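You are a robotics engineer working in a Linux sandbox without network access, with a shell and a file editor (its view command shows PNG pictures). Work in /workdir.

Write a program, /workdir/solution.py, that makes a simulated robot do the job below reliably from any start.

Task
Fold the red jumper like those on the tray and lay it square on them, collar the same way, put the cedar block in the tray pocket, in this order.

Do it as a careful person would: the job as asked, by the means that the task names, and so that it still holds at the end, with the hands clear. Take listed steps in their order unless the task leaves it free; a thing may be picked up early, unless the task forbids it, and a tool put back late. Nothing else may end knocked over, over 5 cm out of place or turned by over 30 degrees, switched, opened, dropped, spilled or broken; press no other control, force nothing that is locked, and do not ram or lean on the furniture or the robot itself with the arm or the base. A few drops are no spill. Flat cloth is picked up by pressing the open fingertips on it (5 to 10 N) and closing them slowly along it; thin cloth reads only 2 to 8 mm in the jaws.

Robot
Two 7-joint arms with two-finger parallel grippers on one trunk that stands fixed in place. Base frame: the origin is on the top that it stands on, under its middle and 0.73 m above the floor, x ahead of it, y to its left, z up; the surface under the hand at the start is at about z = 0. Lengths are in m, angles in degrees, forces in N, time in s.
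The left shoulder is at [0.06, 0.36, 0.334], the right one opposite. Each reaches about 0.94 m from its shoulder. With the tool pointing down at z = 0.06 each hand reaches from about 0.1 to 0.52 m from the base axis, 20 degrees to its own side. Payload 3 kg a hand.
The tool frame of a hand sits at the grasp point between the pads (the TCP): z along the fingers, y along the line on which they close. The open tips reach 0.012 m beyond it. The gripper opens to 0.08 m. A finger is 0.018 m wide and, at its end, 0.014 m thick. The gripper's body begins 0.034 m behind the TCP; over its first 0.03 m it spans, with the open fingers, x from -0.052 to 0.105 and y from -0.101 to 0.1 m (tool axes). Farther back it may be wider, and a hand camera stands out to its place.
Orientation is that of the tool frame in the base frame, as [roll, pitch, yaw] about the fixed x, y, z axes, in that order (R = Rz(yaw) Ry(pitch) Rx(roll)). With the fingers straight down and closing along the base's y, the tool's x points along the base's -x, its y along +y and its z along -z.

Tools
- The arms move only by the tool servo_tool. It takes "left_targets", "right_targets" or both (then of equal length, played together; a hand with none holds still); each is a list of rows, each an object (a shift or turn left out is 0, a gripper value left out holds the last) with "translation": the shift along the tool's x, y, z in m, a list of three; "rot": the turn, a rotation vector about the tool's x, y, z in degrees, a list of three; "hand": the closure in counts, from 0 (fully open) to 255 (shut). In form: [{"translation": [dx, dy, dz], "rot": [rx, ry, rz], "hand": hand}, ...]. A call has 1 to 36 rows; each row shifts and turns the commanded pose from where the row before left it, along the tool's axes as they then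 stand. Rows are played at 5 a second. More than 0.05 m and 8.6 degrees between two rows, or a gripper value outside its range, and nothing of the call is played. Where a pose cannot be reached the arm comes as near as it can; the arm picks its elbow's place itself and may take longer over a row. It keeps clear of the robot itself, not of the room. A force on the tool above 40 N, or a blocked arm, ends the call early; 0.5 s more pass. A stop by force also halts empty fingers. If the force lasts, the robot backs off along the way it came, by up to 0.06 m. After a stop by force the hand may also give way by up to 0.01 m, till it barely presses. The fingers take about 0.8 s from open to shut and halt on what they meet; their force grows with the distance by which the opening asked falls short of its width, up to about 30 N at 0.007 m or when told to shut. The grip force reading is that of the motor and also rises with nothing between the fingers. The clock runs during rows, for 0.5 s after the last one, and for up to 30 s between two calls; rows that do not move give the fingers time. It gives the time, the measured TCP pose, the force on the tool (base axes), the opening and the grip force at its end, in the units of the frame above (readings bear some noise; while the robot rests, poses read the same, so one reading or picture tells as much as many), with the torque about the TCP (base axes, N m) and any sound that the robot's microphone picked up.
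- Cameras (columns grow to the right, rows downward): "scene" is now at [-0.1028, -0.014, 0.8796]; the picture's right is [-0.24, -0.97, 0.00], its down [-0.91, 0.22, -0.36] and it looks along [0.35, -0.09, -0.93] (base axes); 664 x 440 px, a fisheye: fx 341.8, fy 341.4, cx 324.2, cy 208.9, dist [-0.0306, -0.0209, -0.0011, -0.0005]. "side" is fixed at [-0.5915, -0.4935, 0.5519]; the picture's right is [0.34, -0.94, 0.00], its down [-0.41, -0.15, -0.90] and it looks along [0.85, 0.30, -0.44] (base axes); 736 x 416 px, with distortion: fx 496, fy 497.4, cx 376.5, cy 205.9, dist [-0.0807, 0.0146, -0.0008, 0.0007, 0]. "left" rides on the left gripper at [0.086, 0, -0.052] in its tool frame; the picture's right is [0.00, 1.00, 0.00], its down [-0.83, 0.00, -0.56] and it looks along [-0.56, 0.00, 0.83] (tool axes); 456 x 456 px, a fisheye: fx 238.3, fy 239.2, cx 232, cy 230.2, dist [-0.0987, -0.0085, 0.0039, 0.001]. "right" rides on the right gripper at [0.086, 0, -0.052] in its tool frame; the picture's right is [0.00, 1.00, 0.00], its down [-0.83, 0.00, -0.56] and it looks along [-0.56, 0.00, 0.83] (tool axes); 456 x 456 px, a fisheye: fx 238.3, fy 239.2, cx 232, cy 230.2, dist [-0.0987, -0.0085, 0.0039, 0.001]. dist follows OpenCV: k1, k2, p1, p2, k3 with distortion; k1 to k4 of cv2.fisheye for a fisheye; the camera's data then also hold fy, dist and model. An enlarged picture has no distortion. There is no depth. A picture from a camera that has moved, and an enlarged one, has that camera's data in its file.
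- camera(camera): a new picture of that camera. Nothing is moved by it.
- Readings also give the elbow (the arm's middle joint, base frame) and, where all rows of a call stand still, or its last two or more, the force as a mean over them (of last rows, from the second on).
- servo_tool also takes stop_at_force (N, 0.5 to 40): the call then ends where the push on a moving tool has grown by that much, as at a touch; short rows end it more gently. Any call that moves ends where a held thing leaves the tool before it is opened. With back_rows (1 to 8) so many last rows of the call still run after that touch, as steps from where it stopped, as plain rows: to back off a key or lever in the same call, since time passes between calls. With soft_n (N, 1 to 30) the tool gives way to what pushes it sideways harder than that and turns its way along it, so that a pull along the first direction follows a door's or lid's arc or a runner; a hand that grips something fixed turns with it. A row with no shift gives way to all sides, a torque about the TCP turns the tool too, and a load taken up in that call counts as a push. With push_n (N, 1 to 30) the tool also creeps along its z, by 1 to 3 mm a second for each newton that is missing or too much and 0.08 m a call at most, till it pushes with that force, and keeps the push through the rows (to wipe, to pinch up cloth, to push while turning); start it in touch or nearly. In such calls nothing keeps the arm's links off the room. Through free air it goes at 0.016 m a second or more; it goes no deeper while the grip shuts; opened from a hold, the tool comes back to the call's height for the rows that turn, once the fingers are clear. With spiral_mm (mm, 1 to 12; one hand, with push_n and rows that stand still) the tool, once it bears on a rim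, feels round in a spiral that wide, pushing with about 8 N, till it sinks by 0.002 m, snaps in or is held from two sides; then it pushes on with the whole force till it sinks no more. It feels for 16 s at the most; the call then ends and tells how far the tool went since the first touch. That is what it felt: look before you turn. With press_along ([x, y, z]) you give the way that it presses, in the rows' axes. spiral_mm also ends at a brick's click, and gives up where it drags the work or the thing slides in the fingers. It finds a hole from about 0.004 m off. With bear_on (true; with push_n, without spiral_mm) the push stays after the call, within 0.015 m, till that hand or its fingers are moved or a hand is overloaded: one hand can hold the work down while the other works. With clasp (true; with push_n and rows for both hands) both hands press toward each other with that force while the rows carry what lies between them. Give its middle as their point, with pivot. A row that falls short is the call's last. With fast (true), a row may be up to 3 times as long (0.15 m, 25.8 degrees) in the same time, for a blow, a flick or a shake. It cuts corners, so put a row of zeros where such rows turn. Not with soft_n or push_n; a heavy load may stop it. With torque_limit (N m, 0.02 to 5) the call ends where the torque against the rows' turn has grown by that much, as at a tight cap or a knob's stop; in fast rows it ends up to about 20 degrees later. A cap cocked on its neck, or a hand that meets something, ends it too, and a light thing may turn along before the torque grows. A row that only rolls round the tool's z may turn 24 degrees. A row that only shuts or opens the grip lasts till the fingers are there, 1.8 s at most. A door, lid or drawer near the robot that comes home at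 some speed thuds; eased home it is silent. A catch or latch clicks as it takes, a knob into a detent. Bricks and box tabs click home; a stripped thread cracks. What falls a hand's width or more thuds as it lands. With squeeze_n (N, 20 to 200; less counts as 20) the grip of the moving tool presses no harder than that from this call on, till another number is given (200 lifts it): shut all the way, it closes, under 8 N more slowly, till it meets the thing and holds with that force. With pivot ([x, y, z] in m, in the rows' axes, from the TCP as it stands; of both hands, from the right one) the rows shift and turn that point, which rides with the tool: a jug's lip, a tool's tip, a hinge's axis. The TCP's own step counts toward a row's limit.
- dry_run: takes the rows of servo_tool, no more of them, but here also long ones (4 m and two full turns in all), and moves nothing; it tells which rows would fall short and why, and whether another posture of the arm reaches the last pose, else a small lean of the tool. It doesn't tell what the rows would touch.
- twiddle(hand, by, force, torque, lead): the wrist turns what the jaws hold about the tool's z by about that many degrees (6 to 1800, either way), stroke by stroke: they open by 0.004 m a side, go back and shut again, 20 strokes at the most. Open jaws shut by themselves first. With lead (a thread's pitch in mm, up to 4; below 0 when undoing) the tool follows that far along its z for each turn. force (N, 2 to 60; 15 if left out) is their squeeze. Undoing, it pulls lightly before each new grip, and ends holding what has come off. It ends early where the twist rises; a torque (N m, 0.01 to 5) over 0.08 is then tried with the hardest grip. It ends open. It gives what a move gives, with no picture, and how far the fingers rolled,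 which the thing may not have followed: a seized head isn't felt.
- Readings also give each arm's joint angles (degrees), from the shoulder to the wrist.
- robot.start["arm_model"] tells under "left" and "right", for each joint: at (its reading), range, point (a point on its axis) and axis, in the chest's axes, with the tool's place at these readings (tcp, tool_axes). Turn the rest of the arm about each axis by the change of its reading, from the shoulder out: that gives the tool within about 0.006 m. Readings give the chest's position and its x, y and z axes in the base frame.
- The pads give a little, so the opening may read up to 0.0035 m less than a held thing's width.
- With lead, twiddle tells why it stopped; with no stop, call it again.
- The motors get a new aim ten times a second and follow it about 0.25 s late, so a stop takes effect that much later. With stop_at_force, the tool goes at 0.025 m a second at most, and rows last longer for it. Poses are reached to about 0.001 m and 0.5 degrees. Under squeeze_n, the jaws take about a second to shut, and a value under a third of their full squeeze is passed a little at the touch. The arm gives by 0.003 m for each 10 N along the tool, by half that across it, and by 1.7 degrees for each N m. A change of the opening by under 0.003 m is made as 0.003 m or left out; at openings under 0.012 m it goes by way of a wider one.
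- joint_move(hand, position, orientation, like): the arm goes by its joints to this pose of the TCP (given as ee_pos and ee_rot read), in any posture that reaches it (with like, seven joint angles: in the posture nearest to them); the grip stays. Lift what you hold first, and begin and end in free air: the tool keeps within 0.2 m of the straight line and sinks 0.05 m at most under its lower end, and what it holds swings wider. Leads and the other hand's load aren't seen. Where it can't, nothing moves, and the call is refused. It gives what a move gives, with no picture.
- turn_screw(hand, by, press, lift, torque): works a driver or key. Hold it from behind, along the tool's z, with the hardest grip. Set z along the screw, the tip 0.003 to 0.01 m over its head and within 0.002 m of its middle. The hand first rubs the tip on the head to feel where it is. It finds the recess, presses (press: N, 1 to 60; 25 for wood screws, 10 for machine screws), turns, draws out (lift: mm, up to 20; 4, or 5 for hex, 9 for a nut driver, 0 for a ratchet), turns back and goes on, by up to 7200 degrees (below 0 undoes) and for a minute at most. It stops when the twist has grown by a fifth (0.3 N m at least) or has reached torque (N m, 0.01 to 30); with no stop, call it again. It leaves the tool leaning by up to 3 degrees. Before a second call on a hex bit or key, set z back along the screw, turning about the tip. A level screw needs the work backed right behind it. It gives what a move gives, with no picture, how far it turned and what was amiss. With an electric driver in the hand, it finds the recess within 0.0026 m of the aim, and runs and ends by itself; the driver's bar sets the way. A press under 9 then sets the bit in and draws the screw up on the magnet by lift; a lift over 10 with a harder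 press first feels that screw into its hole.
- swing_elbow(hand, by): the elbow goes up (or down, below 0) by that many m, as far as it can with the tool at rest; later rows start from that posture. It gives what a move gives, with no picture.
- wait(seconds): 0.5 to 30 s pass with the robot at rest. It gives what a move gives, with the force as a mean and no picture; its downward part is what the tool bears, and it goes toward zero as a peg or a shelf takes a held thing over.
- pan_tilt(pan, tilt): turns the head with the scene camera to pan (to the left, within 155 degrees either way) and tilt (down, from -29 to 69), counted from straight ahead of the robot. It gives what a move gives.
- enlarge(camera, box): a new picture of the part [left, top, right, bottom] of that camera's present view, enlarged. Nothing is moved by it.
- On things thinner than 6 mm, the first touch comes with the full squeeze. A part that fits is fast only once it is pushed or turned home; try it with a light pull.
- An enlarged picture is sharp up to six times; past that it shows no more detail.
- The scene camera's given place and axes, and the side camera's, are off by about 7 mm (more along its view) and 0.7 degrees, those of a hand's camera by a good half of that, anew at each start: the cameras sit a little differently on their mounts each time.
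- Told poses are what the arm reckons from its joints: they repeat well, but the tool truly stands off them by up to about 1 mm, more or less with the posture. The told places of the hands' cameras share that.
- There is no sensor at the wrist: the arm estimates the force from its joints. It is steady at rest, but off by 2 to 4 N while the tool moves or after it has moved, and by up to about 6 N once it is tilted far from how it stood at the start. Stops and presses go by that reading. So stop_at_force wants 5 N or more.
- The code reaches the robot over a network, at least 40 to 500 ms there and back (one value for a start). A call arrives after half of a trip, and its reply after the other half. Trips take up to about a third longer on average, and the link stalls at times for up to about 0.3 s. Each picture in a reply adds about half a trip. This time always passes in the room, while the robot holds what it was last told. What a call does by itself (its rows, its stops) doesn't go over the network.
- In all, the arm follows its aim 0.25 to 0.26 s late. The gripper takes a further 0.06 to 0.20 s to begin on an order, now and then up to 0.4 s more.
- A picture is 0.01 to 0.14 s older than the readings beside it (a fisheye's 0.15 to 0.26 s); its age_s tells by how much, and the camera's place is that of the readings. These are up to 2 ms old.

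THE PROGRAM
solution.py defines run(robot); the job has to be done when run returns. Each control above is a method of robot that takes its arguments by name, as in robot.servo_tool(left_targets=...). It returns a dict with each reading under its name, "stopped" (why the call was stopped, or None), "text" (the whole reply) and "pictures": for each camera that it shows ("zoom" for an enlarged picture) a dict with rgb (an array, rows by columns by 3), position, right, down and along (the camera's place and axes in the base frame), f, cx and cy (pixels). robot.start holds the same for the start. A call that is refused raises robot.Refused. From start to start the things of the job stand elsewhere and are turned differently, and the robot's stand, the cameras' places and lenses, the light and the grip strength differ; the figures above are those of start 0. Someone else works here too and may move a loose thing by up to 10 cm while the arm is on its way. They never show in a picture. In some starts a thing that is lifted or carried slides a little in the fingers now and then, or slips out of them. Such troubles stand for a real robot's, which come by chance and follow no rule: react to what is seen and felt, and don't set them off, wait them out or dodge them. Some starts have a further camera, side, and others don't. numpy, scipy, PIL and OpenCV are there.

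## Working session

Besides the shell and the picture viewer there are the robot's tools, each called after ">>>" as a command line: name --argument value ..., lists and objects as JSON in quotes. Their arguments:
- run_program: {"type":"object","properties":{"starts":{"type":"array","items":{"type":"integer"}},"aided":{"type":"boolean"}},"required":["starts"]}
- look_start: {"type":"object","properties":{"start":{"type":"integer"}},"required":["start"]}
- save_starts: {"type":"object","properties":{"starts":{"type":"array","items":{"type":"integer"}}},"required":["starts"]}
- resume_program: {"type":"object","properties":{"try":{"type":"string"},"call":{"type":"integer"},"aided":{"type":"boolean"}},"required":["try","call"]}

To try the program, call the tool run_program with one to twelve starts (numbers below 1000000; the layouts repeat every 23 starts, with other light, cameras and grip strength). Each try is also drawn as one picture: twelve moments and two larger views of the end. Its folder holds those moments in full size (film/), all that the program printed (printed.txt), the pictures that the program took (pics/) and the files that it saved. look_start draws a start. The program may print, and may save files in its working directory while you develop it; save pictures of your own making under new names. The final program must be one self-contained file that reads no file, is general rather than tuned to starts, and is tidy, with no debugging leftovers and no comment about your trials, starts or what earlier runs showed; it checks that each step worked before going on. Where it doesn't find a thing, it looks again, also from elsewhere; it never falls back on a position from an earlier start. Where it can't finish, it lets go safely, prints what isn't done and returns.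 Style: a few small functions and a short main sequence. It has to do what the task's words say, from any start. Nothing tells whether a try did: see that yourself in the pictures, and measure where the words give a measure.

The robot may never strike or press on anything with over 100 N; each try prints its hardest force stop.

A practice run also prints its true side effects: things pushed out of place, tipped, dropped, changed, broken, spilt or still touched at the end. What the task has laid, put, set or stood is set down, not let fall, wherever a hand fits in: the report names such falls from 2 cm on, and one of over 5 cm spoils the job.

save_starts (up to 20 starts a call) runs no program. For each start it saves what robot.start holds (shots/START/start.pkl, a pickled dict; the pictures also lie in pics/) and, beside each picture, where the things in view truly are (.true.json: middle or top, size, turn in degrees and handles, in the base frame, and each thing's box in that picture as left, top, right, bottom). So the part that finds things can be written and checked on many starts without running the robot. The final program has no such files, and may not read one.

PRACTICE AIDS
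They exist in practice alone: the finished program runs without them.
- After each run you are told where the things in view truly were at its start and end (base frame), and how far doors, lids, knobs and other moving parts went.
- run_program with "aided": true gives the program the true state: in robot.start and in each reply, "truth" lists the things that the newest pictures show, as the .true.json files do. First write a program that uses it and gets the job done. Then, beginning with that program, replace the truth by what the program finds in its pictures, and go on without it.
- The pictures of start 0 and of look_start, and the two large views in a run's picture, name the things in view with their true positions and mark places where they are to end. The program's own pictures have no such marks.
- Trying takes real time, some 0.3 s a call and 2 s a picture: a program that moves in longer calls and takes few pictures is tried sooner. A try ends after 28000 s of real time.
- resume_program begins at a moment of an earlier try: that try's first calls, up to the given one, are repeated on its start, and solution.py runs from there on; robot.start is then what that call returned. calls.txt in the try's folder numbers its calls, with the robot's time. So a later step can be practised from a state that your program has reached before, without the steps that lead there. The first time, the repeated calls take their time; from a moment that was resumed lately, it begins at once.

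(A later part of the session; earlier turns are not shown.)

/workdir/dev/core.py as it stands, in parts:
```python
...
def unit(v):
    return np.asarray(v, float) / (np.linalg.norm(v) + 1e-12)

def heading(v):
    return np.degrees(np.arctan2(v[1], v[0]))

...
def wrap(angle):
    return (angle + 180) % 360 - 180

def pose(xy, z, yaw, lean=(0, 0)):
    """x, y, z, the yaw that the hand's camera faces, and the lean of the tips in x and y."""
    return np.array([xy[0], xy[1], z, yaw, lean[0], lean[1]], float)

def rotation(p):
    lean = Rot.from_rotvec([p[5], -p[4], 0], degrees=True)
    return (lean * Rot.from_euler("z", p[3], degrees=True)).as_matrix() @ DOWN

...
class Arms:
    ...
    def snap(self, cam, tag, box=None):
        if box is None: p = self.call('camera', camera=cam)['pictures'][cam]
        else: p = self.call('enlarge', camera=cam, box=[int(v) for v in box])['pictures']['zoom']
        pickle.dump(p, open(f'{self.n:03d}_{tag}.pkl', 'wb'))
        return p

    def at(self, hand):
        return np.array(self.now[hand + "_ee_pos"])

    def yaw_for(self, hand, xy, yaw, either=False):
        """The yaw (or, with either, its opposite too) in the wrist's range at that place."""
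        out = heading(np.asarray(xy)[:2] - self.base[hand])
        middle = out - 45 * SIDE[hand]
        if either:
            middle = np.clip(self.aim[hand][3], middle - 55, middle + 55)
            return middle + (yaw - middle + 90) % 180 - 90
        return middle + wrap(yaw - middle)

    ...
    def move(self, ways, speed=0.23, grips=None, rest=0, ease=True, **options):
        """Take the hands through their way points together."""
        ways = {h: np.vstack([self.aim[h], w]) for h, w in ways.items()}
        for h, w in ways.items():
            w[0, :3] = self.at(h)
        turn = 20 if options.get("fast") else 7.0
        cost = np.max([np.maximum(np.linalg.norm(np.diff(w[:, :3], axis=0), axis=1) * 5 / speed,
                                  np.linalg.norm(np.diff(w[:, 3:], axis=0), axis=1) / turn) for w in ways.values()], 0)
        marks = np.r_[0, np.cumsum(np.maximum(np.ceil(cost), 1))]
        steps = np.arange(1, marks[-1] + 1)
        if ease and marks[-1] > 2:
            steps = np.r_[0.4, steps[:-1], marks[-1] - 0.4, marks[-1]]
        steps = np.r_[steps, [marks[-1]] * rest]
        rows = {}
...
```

View /workdir/tmp/t.png

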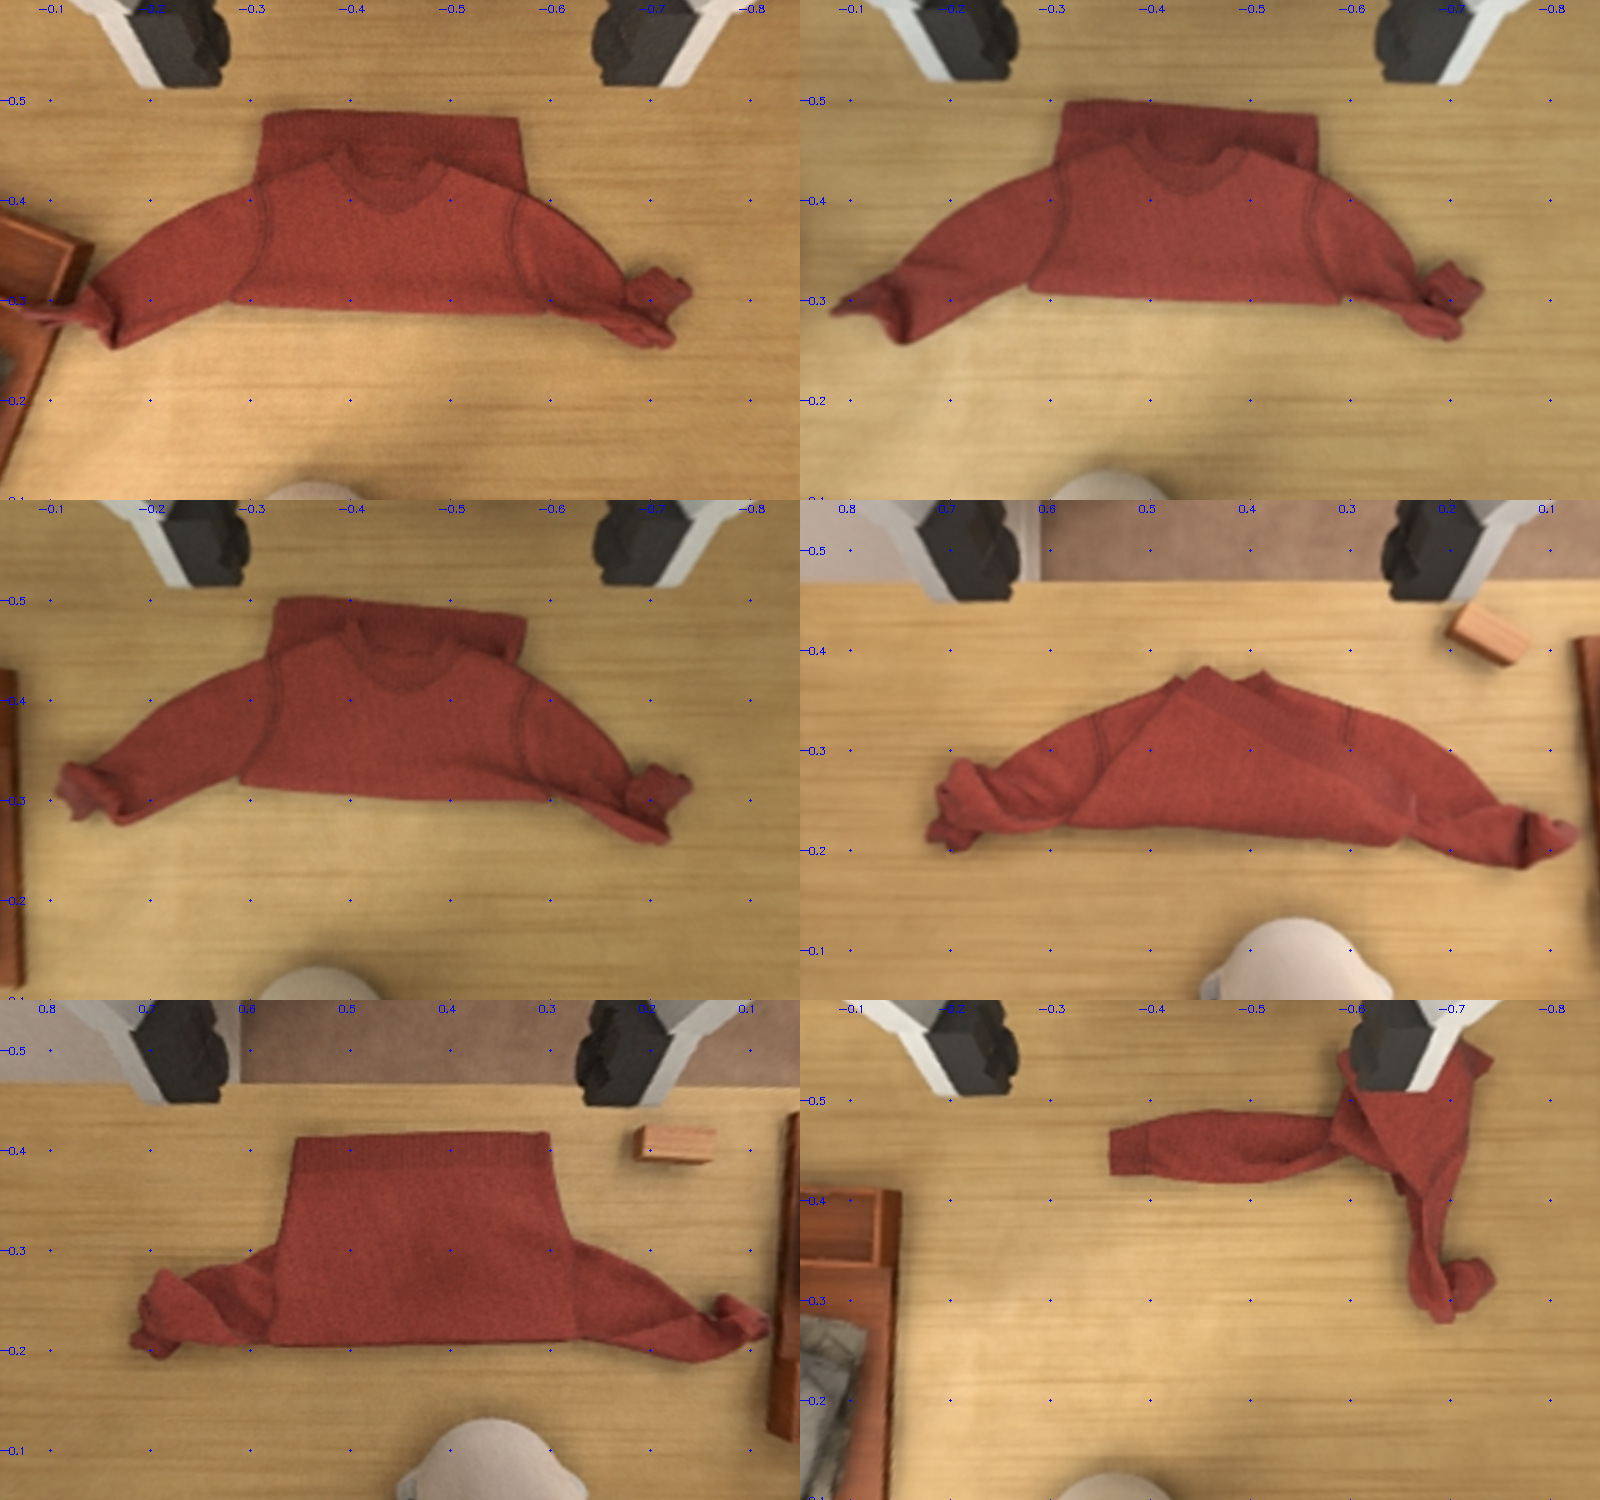

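```bash
cd /workdir; python3 - <<'EOF'
s=open('dev/core.py').read()
s=s.replace("""        for h, w in ways.items():
            w[0, :3] = self.at(h)
""","""        for h, w in ways.items():
            w[0] = self.measured(h)
""")
s=s.replace("""    def yaw_for(""","""    def measured(self, hand):
        Q = Rot.from_euler("xyz", self.now[hand + "_ee_rot"], degrees=True).as_matrix()
        lean = np.degrees(np.arccos(np.clip(-Q[2, 2], -1, 1))) * unit(Q[:2, 2])
        flat = rotation(pose((0, 0), 0, 0, lean)).T @ Q
        yaw = self.aim[hand][3] + wrap(-heading(flat[:, 0]) - self.aim[hand][3])
        return pose(self.at(hand), self.at(hand)[2], yaw, lean)

    def yaw_for(""")
open('dev/core.py','w').write(s)
EOF
cat > dev/e5.py <<'EOF'
def run(robot):
    b = Arms(robot)
    start = int(os.getcwd().split('start')[-1])
    near, far, sg = 'left', 'right', 1
    ln = {8:(0,-20), 31:(-15,-20), 54:(-25,-25), 77:(-25,-10), 100:(-10,-35), 123:(-20,-20)}[start]
    lf = {8:(0,20), 31:(0,0), 54:(-15,15), 77:(-25,25), 100:(0,30), 123:(-15,0)}[start]
    yn = {123: -60, 77: -60}.get(start, -90)
    yf = {123: 60, 77: 120}.get(start, 90)
    b.move({near: [pose([0.45,0.52],0.35,yn,ln)], far: [pose([0.45,0.21],0.35,yf,lf)]})
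    for x,z in ((0.3,0.16),(0.24,0.09),(0.22,0.07),(0.2,0.07),(0.18,0.07),(0.16,0.07),(0.14,0.07),(0.28,0.04)):
        b.move({near: [pose([x,0.52],z,yn,ln)], far: [pose([x,0.21],z,yf,lf)]})
    b.snap('side','a')
EOF
cat dev/core.py dev/e5.py > solution.py
```

```text
(no output)
```

>>> run_program --starts '[8,31,54,77,100,123]'

```text
start 8: the program ran to its end; ended at 15 s after 10 calls; force stops 0; side effects: jumper is still touched; picture: runs/007_start8/film.png
truly, at the start (base frame, m): red jumper middle [0.258, 0.582, 0.023], its own corners (two of the hem, then the upper outer ends) [[0.291, 0.521, 0.003], [0.166, 0.667, 0.003], [0.252, 0.654, 0.035], [0.287, 0.564, 0.001]], the middle of its top edge [0.194, 0.581, 0.004], 19% lying open; cedar block middle [0.339, 0.055, 0.011], turned 35.0 degrees; tray pocket top [0.112, -0.125, 0.006], turned 88.0 degrees; folded grey jumper middle [0.291, -0.126, 0.044], turned 89.0 degrees; folded cream jumper middle [0.284, -0.133, 0.019], turned 87.0 degrees
truly, at the end (base frame, m): red jumper middle [0.276, 0.58, 0.022], its own corners (two of the hem, then the upper outer ends) [[0.295, 0.521, 0.003], [0.167, 0.667, 0.004], [0.271, 0.65, 0.034], [0.288, 0.564, 0.001]], the middle of its top edge [0.193, 0.581, 0.002], 20% lying open; cedar block middle [0.339, 0.055, 0.011], turned 35.0 degrees; tray pocket top [0.112, -0.125, 0.006], turned 88.0 degrees; folded grey jumper middle [0.291, -0.126, 0.044], turned 89.0 degrees; folded cream jumper middle [0.284, -0.133, 0.019], turned 87.0 degrees; knitwear tray middle [0.233, -0.129, 0.015], turned 88.0 degrees

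start 31: the program ran to its end; ended at 13 s after 10 calls; force stops 0; side effects: jumper is still touched; picture: runs/007_start31/film.png
truly, at the start (base frame, m): red jumper middle [0.258, 0.582, 0.023], its own corners (two of the hem, then the upper outer ends) [[0.291, 0.521, 0.003], [0.166, 0.667, 0.003], [0.252, 0.654, 0.035], [0.287, 0.564, 0.001]], the middle of its top edge [0.194, 0.581, 0.004], 19% lying open; cedar block middle [0.339, 0.055, 0.011], turned 35.0 degrees; tray pocket top [0.112, -0.125, 0.006], turned 88.0 degrees; folded grey jumper middle [0.291, -0.126, 0.044], turned 89.0 degrees
truly, at the end (base frame, m): red jumper middle [0.266, 0.578, 0.02], its own corners (two of the hem, then the upper outer ends) [[0.298, 0.522, 0.004], [0.166, 0.667, 0.003], [0.247, 0.649, 0.038], [0.286, 0.561, 0.001]], the middle of its top edge [0.191, 0.584, 0.002], 20% lying open; cedar block middle [0.339, 0.055, 0.011], turned 35.0 degrees; tray pocket top [0.112, -0.125, 0.006], turned 88.0 degrees; folded grey jumper middle [0.291, -0.126, 0.044], turned 89.0 degrees; pale swift arm middle [0.253, 0.24, -0.299], turned 90.0 degrees; folded cream jumper middle [0.284, -0.133, 0.019], turned 87.0 degrees; knitwear tray middle [0.233, -0.129, 0.015], turned 88.0 degrees; skein peg middle [0.103, 0.27, -0.257], turned 90.0 degrees; red spindle cap middle [0.178, 0.31, -0.294], turned 90.0 degrees; skein peg middle [0.103, 0.36, -0.257], turned 90.0 degrees; swift foot middle [0.088, 0.02, -0.297], turned 90.0 degrees

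start 54: the program ran to its end; ended at 15 s after 10 calls; force stops 0; side effects: jumper is still touched; picture: runs/007_start54/film.png
truly, at the start (base frame, m): red jumper middle [0.258, 0.582, 0.023], its own corners (two of the hem, then the upper outer ends) [[0.291, 0.521, 0.003], [0.166, 0.667, 0.003], [0.252, 0.654, 0.035], [0.287, 0.564, 0.001]], the middle of its top edge [0.194, 0.581, 0.004], 19% lying open; cedar block middle [0.339, 0.055, 0.011], turned 35.0 degrees; tray pocket top [0.112, -0.125, 0.006], turned 88.0 degrees; folded grey jumper middle [0.291, -0.126, 0.044], turned 89.0 degrees; folded cream jumper middle [0.284, -0.133, 0.019], turned 87.0 degrees
truly, at the end (base frame, m): red jumper middle [0.29, 0.585, 0.019], its own corners (two of the hem, then the upper outer ends) [[0.343, 0.554, 0.004], [0.164, 0.65, 0.003], [0.251, 0.641, 0.045], [0.31, 0.579, 0.001]], the middle of its top edge [0.22, 0.563, 0.002], 19% lying open; cedar block middle [0.339, 0.055, 0.011], turned 35.0 degrees; tray pocket top [0.112, -0.125, 0.006], turned 88.0 degrees; folded grey jumper middle [0.291, -0.126, 0.044], turned 89.0 degrees; folded cream jumper middle [0.284, -0.133, 0.019], turned 87.0 degrees; skein peg middle [0.103, 0.27, -0.257], turned 90.0 degrees; knitwear tray middle [0.233, -0.129, 0.015], turned 88.0 degrees; red spindle cap middle [0.178, 0.31, -0.294], turned 90.0 degrees; skein peg middle [0.103, 0.36, -0.257], turned 90.0 degrees; skein peg middle [0.023, 0.27, -0.257], turned 90.0 degrees; skein peg middle [0.023, 0.36, -0.257], turned 90.0 degrees; swift foot middle [0.088, 0.02, -0.297], turned 90.0 degrees

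start 77: the program ran to its end; ended at 18 s after 10 calls; force stops 0; side effects: jumper is still touched; picture: runs/007_start77/film.png
truly, at the start (base frame, m): red jumper middle [0.258, 0.582, 0.023], its own corners (two of the hem, then the upper outer ends) [[0.291, 0.521, 0.003], [0.166, 0.667, 0.003], [0.252, 0.654, 0.035], [0.287, 0.564, 0.001]], the middle of its top edge [0.194, 0.581, 0.004], 19% lying open; cedar block middle [0.339, 0.055, 0.011], turned 35.0 degrees; tray pocket top [0.112, -0.125, 0.006], turned 88.0 degrees; folded grey jumper middle [0.291, -0.126, 0.044], turned 89.0 degrees; folded cream jumper middle [0.284, -0.133, 0.019], turned 87.0 degrees
truly, at the end (base frame, m): red jumper middle [0.306, 0.583, 0.016], its own corners (two of the hem, then the upper outer ends) [[0.354, 0.516, 0.003], [0.167, 0.668, 0.004], [0.31, 0.652, 0.042], [0.347, 0.567, 0.001]], the middle of its top edge [0.25, 0.593, 0.002], 21% lying open; cedar block middle [0.339, 0.055, 0.011], turned 35.0 degrees; tray pocket top [0.112, -0.125, 0.006], turned 88.0 degrees; folded grey jumper middle [0.291, -0.126, 0.044], turned 89.0 degrees; pale swift arm middle [0.253, 0.24, -0.299], turned 90.0 degrees; folded cream jumper middle [0.284, -0.133, 0.019], turned 87.0 degrees; knitwear tray middle [0.233, -0.129, 0.015], turned 88.0 degrees; skein peg middle [0.103, 0.27, -0.257], turned 90.0 degrees; red spindle cap middle [0.178, 0.31, -0.294], turned 90.0 degrees; skein peg middle [0.103, 0.36, -0.257], turned 90.0 degrees; skein peg middle [0.023, 0.27, -0.257], turned 90.0 degrees; skein peg middle [0.023, 0.36, -0.257], turned 90.0 degrees; swift foot middle [0.088, 0.02, -0.297], turned 90.0 degrees

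start 100: the program ran to its end; ended at 14 s after 10 calls; force stops 0; side effects: jumper is still touched; picture: runs/007_start100/film.png
truly, at the start (base frame, m): red jumper middle [0.257, 0.582, 0.023], its own corners (two of the hem, then the upper outer ends) [[0.291, 0.521, 0.003], [0.166, 0.667, 0.003], [0.251, 0.654, 0.035], [0.287, 0.564, 0.001]], the middle of its top edge [0.194, 0.581, 0.004], 19% lying open; cedar block middle [0.339, 0.055, 0.011], turned 35.0 degrees; tray pocket top [0.112, -0.125, 0.006], turned 88.0 degrees; folded grey jumper middle [0.291, -0.126, 0.044], turned 89.0 degrees; folded cream jumper middle [0.284, -0.133, 0.019], turned 87.0 degrees
truly, at the end (base frame, m): red jumper middle [0.286, 0.583, 0.02], its own corners (two of the hem, then the upper outer ends) [[0.318, 0.531, 0.004], [0.166, 0.665, 0.004], [0.298, 0.647, 0.028], [0.3, 0.567, 0.001]], the middle of its top edge [0.21, 0.581, 0.002], 20% lying open; cedar block middle [0.339, 0.055, 0.011], turned 35.0 degrees; tray pocket top [0.112, -0.125, 0.006], turned 88.0 degrees; folded grey jumper middle [0.291, -0.126, 0.044], turned 89.0 degrees; pale swift arm middle [0.253, 0.24, -0.299], turned 90.0 degrees; folded cream jumper middle [0.284, -0.133, 0.019], turned 87.0 degrees; skein peg middle [0.103, 0.27, -0.257], turned 90.0 degrees; knitwear tray middle [0.233, -0.129, 0.015], turned 88.0 degrees; red spindle cap middle [0.178, 0.31, -0.294], turned 90.0 degrees; skein peg middle [0.103, 0.36, -0.257], turned 90.0 degrees; skein peg middle [0.023, 0.27, -0.257], turned 90.0 degrees; skein peg middle [0.023, 0.36, -0.257], turned 90.0 degrees; swift foot middle [0.088, 0.02, -0.297], turned 90.0 degrees

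start 123: the program ran to its end; ended at 14 s after 10 calls; force stops 0; side effects: jumper is still touched; picture: runs/007_start123/film.png
truly, at the start (base frame, m): red jumper middle [0.258, 0.582, 0.023], its own corners (two of the hem, then the upper outer ends) [[0.291, 0.521, 0.003], [0.166, 0.667, 0.003], [0.252, 0.654, 0.035], [0.287, 0.564, 0.001]], the middle of its top edge [0.194, 0.581, 0.004], 19% lying open; cedar block middle [0.339, 0.055, 0.011], turned 35.0 degrees; tray pocket top [0.112, -0.125, 0.006], turned 88.0 degrees; folded grey jumper middle [0.291, -0.126, 0.044], turned 89.0 degrees; folded cream jumper middle [0.284, -0.133, 0.019], turned 87.0 degrees
truly, at the end (base frame, m): red jumper middle [0.27, 0.575, 0.019], its own corners (two of the hem, then the upper outer ends) [[0.289, 0.508, 0.003], [0.165, 0.672, 0.003], [0.283, 0.645, 0.04], [0.286, 0.553, 0.001]], the middle of its top edge [0.203, 0.592, 0.002], 20% lying open; cedar block middle [0.339, 0.055, 0.011], turned 35.0 degrees; tray pocket top [0.112, -0.125, 0.006], turned 88.0 degrees; folded grey jumper middle [0.291, -0.126, 0.044], turned 89.0 degrees; folded cream jumper middle [0.284, -0.133, 0.019], turned 87.0 degrees; knitwear tray middle [0.233, -0.129, 0.015], turned 88.0 degrees
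```

```bash
cd /workdir; for s in 8 31 54 77 100 123; do echo == $s; tail -n +7 runs/007_start$s/log.txt | grep -v 'real.*  $' | sed 's/F \[[^]]*\] w [0-9.]*//; s/ hand out of reach, approached as far as the arm can//g' | cut -c1-220; done
```

```text
== 8
    left [0.2397, 0.5204, 0.0892] aim [-90.   0. -20.] err 0.001  q [-32, -10, -15, 174, 21, 32, -156]
    right [0.2404, 0.2105, 0.0899] aim [90.  0. 20.] err 0.001  q [53, 29, 17, 129, -8, 5, -16]
    left [0.2204, 0.52, 0.0704] aim [-90.   0. -20.] err 0.001  q [-95, -8, 51, 174, 41, 32, -173]
    right [0.2201, 0.2096, 0.0702] aim [90.  0. 20.] err 0.000  q [57, 31, 15, 129, -8, 2, -14]
    left [0.2006, 0.5195, 0.0697] aim [-90.   0. -20.] err 0.001  q [-118, -19, 78, 174, 56, 41, -186]
    right [0.2, 0.2105, 0.0702] aim [90.  0. 20.] err 0.001  q [60, 30, 14, 130, -8, 1, -11]
    left [0.18, 0.5203, 0.07] aim [-90.   0. -20.] err 0.000  q [-125, -34, 87, 174, 68, 54, -197]
    right [0.1794, 0.2103, 0.0705] aim [90.  0. 20.] err 0.001  q [66, 30, 10, 132, -8, 0, -8]
    left [0.16, 0.5206, 0.0702] aim [-90.   0. -20.] err 0.001  q [-127, -62, 95, 174, 82, 79, -206]
    right [0.1598, 0.2092, 0.0694] aim [90.  0. 20.] err 0.001  q [68, 29, 10, 132, -7, -1, -7]
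[8] servo_tool real 27 sim 12.7  ['left: row 1 (row 1: joint 4, 7 at its end (1 is at the shoulder); short by 0.012 m and 0.0 degrees)']
    left [0.1513, 0.5216, 0.0702] aim [-90.   0. -20.] err 0.011  q [-128, -68, 96, 174, 83, 84, -208]
    right [0.1408, 0.2102, 0.0699] aim [90.  0. 20.] err 0.001  q [72, 29, 8, 133, -7, -1, -5]
    left [0.2802, 0.5197, 0.0401] aim [-90.   0. -20.] err 0.000  q [-125, -66, 104, 160, 90, 82, -192]
    right [0.2797, 0.2091, 0.0399] aim [90.  0. 20.] err 0.001  q [50, 38, 16, 124, -10, 2, -18]
== 31
    left [0.2395, 0.5205, 0.0907] aim [-90. -15. -20.] err 0.001  q [28, -22, -83, 166, -28, 47, -114]
    right [0.2405, 0.2096, 0.0895] aim [90.  0.  0.] err 0.001  q [52, 31, 20, 116, -18, 35, -6]
    left [0.2203, 0.5196, 0.0701] aim [-90. -15. -20.] err 0.001  q [33, -19, -91, 169, -29, 41, -117]
    right [0.2202, 0.2103, 0.0708] aim [90.  0.  0.] err 0.001  q [55, 33, 19, 117, -20, 33, -2]
    left [0.2003, 0.5197, 0.0688] aim [-90. -15. -20.] err 0.001  q [26, -18, -88, 170, -32, 42, -118]
    right [0.1998, 0.2103, 0.069] aim [90.  0.  0.] err 0.001  q [56, 33, 20, 118, -19, 32, -1]
    left [0.1796, 0.5199, 0.0702] aim [-90. -15. -20.] err 0.000  q [16, -20, -84, 172, -36, 43, -118]
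    right [0.1801, 0.2092, 0.0701] aim [90.  0.  0.] err 0.001  q [58, 32, 20, 119, -20, 33, 2]
[7] servo_tool real 11 sim 10.6  ["left: row 1 (row 1: the arm would meet the robot's body; short by 0.009 m and 0.0 degrees)"]
    left [0.1684, 0.5206, 0.0703] aim [-90. -15. -20.] err 0.008  q [12, -20, -82, 173, -38, 43, -119]
    right [0.1596, 0.2103, 0.0703] aim [90.  0.  0.] err 0.001  q [59, 32, 20, 120, -20, 32, 4]
[8] servo_tool real 26 sim 11.4  ["left: row 1 (row 1: the arm would meet the robot's body; short by 0.028 m and 0.0 degrees)"]
    left [0.1693, 0.5207, 0.0704] aim [-90. -15. -20.] err 0.029  q [13, -20, -82, 173, -38, 43, -119]
    right [0.1398, 0.2103, 0.0701] aim [90.  0.  0.] err 0.000  q [61, 31, 20, 121, -20, 31, 6]
    left [0.2798, 0.5196, 0.0404] aim [-90. -15. -20.] err 0.001  q [68, -26, -120, 160, -33, 39, -107]
    right [0.28, 0.2096, 0.0395] aim [90.  0.  0.] err 0.001  q [51, 39, 18, 112, -20, 33, -8]
== 54
    left [0.2401, 0.5198, 0.0904] aim [-90. -25. -25.] err 0.000  q [-21, 1, -22, 160, 2, 54, -135]
    right [0.2401, 0.2101, 0.0893] aim [ 90. -15.  15.] err 0.001  q [22, 41, 46, 122, -20, 23, -13]
    left [0.2197, 0.5206, 0.07] aim [-90. -25. -25.] err 0.001  q [-22, 4, -23, 162, 2, 49, -136]
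    right [0.22, 0.21, 0.0708] aim [ 90. -15.  15.] err 0.001  q [25, 42, 44, 123, -21, 19, -12]
    left [0.2, 0.5192, 0.0699] aim [-90. -25. -25.] err 0.001  q [-23, 2, -24, 165, 0, 48, -137]
    right [0.1996, 0.2103, 0.07] aim [ 90. -15.  15.] err 0.001  q [28, 41, 43, 124, -21, 18, -9]
    left [0.181, 0.5205, 0.07] aim [-90. -25. -25.] err 0.001  q [-25, 1, -26, 167, -3, 47, -138]
    right [0.1801, 0.2093, 0.0699] aim [ 90. -15.  15.] err 0.001  q [29, 40, 42, 126, -21, 16, -7]
    left [0.1598, 0.52, 0.0703] aim [-90. -25. -25.] err 0.000  q [-26, -1, -28, 170, -8, 46, -137]
    right [0.1605, 0.2097, 0.0697] aim [ 90. -15.  15.] err 0.001  q [32, 40, 42, 127, -21, 15, -5]
    left [0.1389, 0.5199, 0.0698] aim [-90. -25. -25.] err 0.001  q [-29, -2, -30, 171, -12, 46, -137]
    right [0.1397, 0.2105, 0.0708] aim [ 90. -15.  15.] err 0.001  q [34, 39, 42, 128, -21, 13, -3]
    left [0.2814, 0.5195, 0.0411] aim [-90. -25. -25.] err 0.002  q [-20, 15, -16, 153, 12, 48, -138]
    right [0.2802, 0.2103, 0.04] aim [ 90. -15.  15.] err 0.000  q [23, 49, 41, 116, -23, 23, -17]
== 77
    left [0.2404, 0.5197, 0.0896] aim [-60. -25. -10.] err 0.001  q [-30, -4, -8, 167, -11, 44, -88]
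    right [0.24, 0.2095, 0.0909] aim [120. -25.  25.] err 0.001  q [30, 36, 39, 123, 36, 21, -92]
    left [0.2203, 0.5206, 0.0708] aim [-60. -25. -10.] err 0.001  q [-32, -2, -10, 169, -14, 38, -88]
    right [0.2205, 0.21, 0.0697] aim [120. -25.  25.] err 0.001  q [31, 39, 40, 124, 36, 16, -92]
    left [0.2006, 0.52, 0.0696] aim [-60. -25. -10.] err 0.001  q [-33, -3, -12, 172, -18, 38, -88]
    right [0.1997, 0.2101, 0.0696] aim [120. -25.  25.] err 0.001  q [32, 39, 42, 125, 38, 14, -92]
    left [0.1802, 0.5198, 0.0699] aim [-60. -25. -10.] err 0.000  q [-21, -5, -28, 174, -24, 38, -87]
    right [0.1797, 0.2093, 0.0709] aim [120. -25.  25.] err 0.001  q [32, 38, 43, 127, 38, 12, -91]
[7] servo_tool real 33 sim 13.2  ['left: row 1 (row 1: joint 4 at its end (1 is at the shoulder); short by 0.019 m and 0.0 degrees)']
    left [0.1785, 0.5193, 0.0703] aim [-60. -25. -10.] err 0.019  q [-13, -6, -38, 174, -26, 38, -85]
    right [0.16, 0.2108, 0.0696] aim [120. -25.  25.] err 0.001  q [34, 39, 44, 128, 39, 10, -91]
[8] servo_tool real 64 sim 15.2  ["left: row 1 (row 1: the arm would meet the robot's body; short by 0.026 m and 0.0 degrees)"]
    left [0.1665, 0.5196, 0.0695] aim [-60. -25. -10.] err 0.027  q [13, -14, -72, 174, -43, 43, -75]
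    right [0.1408, 0.2098, 0.0699] aim [120. -25.  25.] err 0.001  q [34, 39, 46, 129, 40, 8, -90]
    left [0.2821, 0.5211, 0.0468] aim [-60. -25. -10.] err 0.007  q [24, 16, -52, 160, 16, 36, -103]
    right [0.28, 0.2101, 0.0405] aim [120. -25.  25.] err 0.001  q [31, 44, 35, 117, 33, 21, -95]
== 100
    left [0.2398, 0.5207, 0.0896] aim [-90. -10. -35.] err 0.001  q [-20, 1, -30, 161, 18, 53, -156]
    right [0.24, 0.21, 0.0893] aim [90.  0. 30.] err 0.001  q [45, 32, 30, 132, 23, -10, -47]
    left [0.2196, 0.5198, 0.0704] aim [-90. -10. -35.] err 0.001  q [-21, 4, -30, 163, 20, 49, -160]
    right [0.2199, 0.2108, 0.0704] aim [90.  0. 30.] err 0.001  q [48, 35, 29, 132, 23, -14, -46]
    left [0.2009, 0.5196, 0.0698] aim [-90. -10. -35.] err 0.001  q [-23, 3, -32, 165, 17, 49, -161]
    right [0.2007, 0.2096, 0.0702] aim [90.  0. 30.] err 0.001  q [52, 34, 28, 133, 25, -14, -45]
    left [0.1798, 0.5195, 0.0699] aim [-90. -10. -35.] err 0.001  q [-24, 2, -34, 167, 14, 48, -161]
    right [0.1802, 0.2106, 0.0702] aim [90.  0. 30.] err 0.001  q [55, 34, 27, 134, 27, -15, -44]
    left [0.1596, 0.52, 0.0698] aim [-90. -10. -35.] err 0.000  q [-26, 0, -36, 169, 9, 47, -160]
    right [0.1598, 0.2091, 0.0706] aim [90.  0. 30.] err 0.001  q [57, 34, 27, 134, 28, -17, -42]
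    left [0.1403, 0.5204, 0.0707] aim [-90. -10. -35.] err 0.001  q [-29, -1, -38, 170, 5, 47, -162]
    right [0.1392, 0.21, 0.07] aim [90.  0. 30.] err 0.001  q [60, 34, 26, 135, 29, -18, -42]
    left [0.2799, 0.5192, 0.0397] aim [-90. -10. -35.] err 0.001  q [-20, 16, -22, 154, 32, 49, -162]
    right [0.2804, 0.2108, 0.0391] aim [90.  0. 30.] err 0.001  q [42, 42, 28, 126, 16, -11, -47]
== 123
    left [0.2395, 0.5203, 0.0897] aim [-60. -20. -20.] err 0.001  q [-24, -3, -19, 165, 0, 46, -103]
    right [0.2398, 0.2106, 0.0901] aim [ 60. -15.   0.] err 0.001  q [48, 34, 23, 113, 3, 41, 6]
    left [0.2211, 0.5203, 0.0708] aim [-60. -20. -20.] err 0.001  q [-25, 0, -20, 167, 0, 41, -105]
    right [0.2206, 0.2107, 0.0697] aim [ 60. -15.   0.] err 0.001  q [50, 35, 22, 113, 2, 39, 8]
    left [0.1992, 0.5199, 0.0697] aim [-60. -20. -20.] err 0.001  q [-27, -2, -22, 170, -4, 40, -105]
    right [0.1994, 0.2092, 0.07] aim [ 60. -15.   0.] err 0.001  q [51, 34, 23, 116, 2, 37, 9]
    left [0.1806, 0.52, 0.0703] aim [-60. -20. -20.] err 0.001  q [-29, -4, -23, 172, -8, 40, -105]
    right [0.1817, 0.2101, 0.0706] aim [ 60. -15.   0.] err 0.002  q [52, 34, 23, 116, 2, 37, 10]
[7] servo_tool real 50 sim 10.7  ["right: row 1 (row 1: the arm would meet the robot's body; short by 0.022 m and 0.0 degrees)"]
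    left [0.1598, 0.5204, 0.0704] aim [-60. -20. -20.] err 0.001  q [-26, -6, -32, 174, -14, 39, -104]
    right [0.1819, 0.2102, 0.0705] aim [ 60. -15.   0.] err 0.022  q [52, 34, 23, 116, 2, 37, 10]
[8] servo_tool real 29 sim 11.6  ['left: row 1 (row 1: joint 4 at its end (1 is at the shoulder); short by 0.019 m and 0.0 degrees)', "right hand out of reach, approached as far as 
    left [0.159, 0.5207, 0.0702] aim [-60. -20. -20.] err 0.019  q [-19, -6, -40, 174, -16, 40, -103]
    right [0.1819, 0.2101, 0.0704] aim [ 60. -15.   0.] err 0.042  q [52, 34, 23, 116, 2, 37, 10]
    left [0.2806, 0.5198, 0.0412] aim [-60. -20. -20.] err 0.001  q [-6, 13, -28, 158, 17, 40, -111]
    right [0.2799, 0.2098, 0.0395] aim [ 60. -15.   0.] err 0.001  q [47, 42, 20, 107, 0, 40, 3]
```

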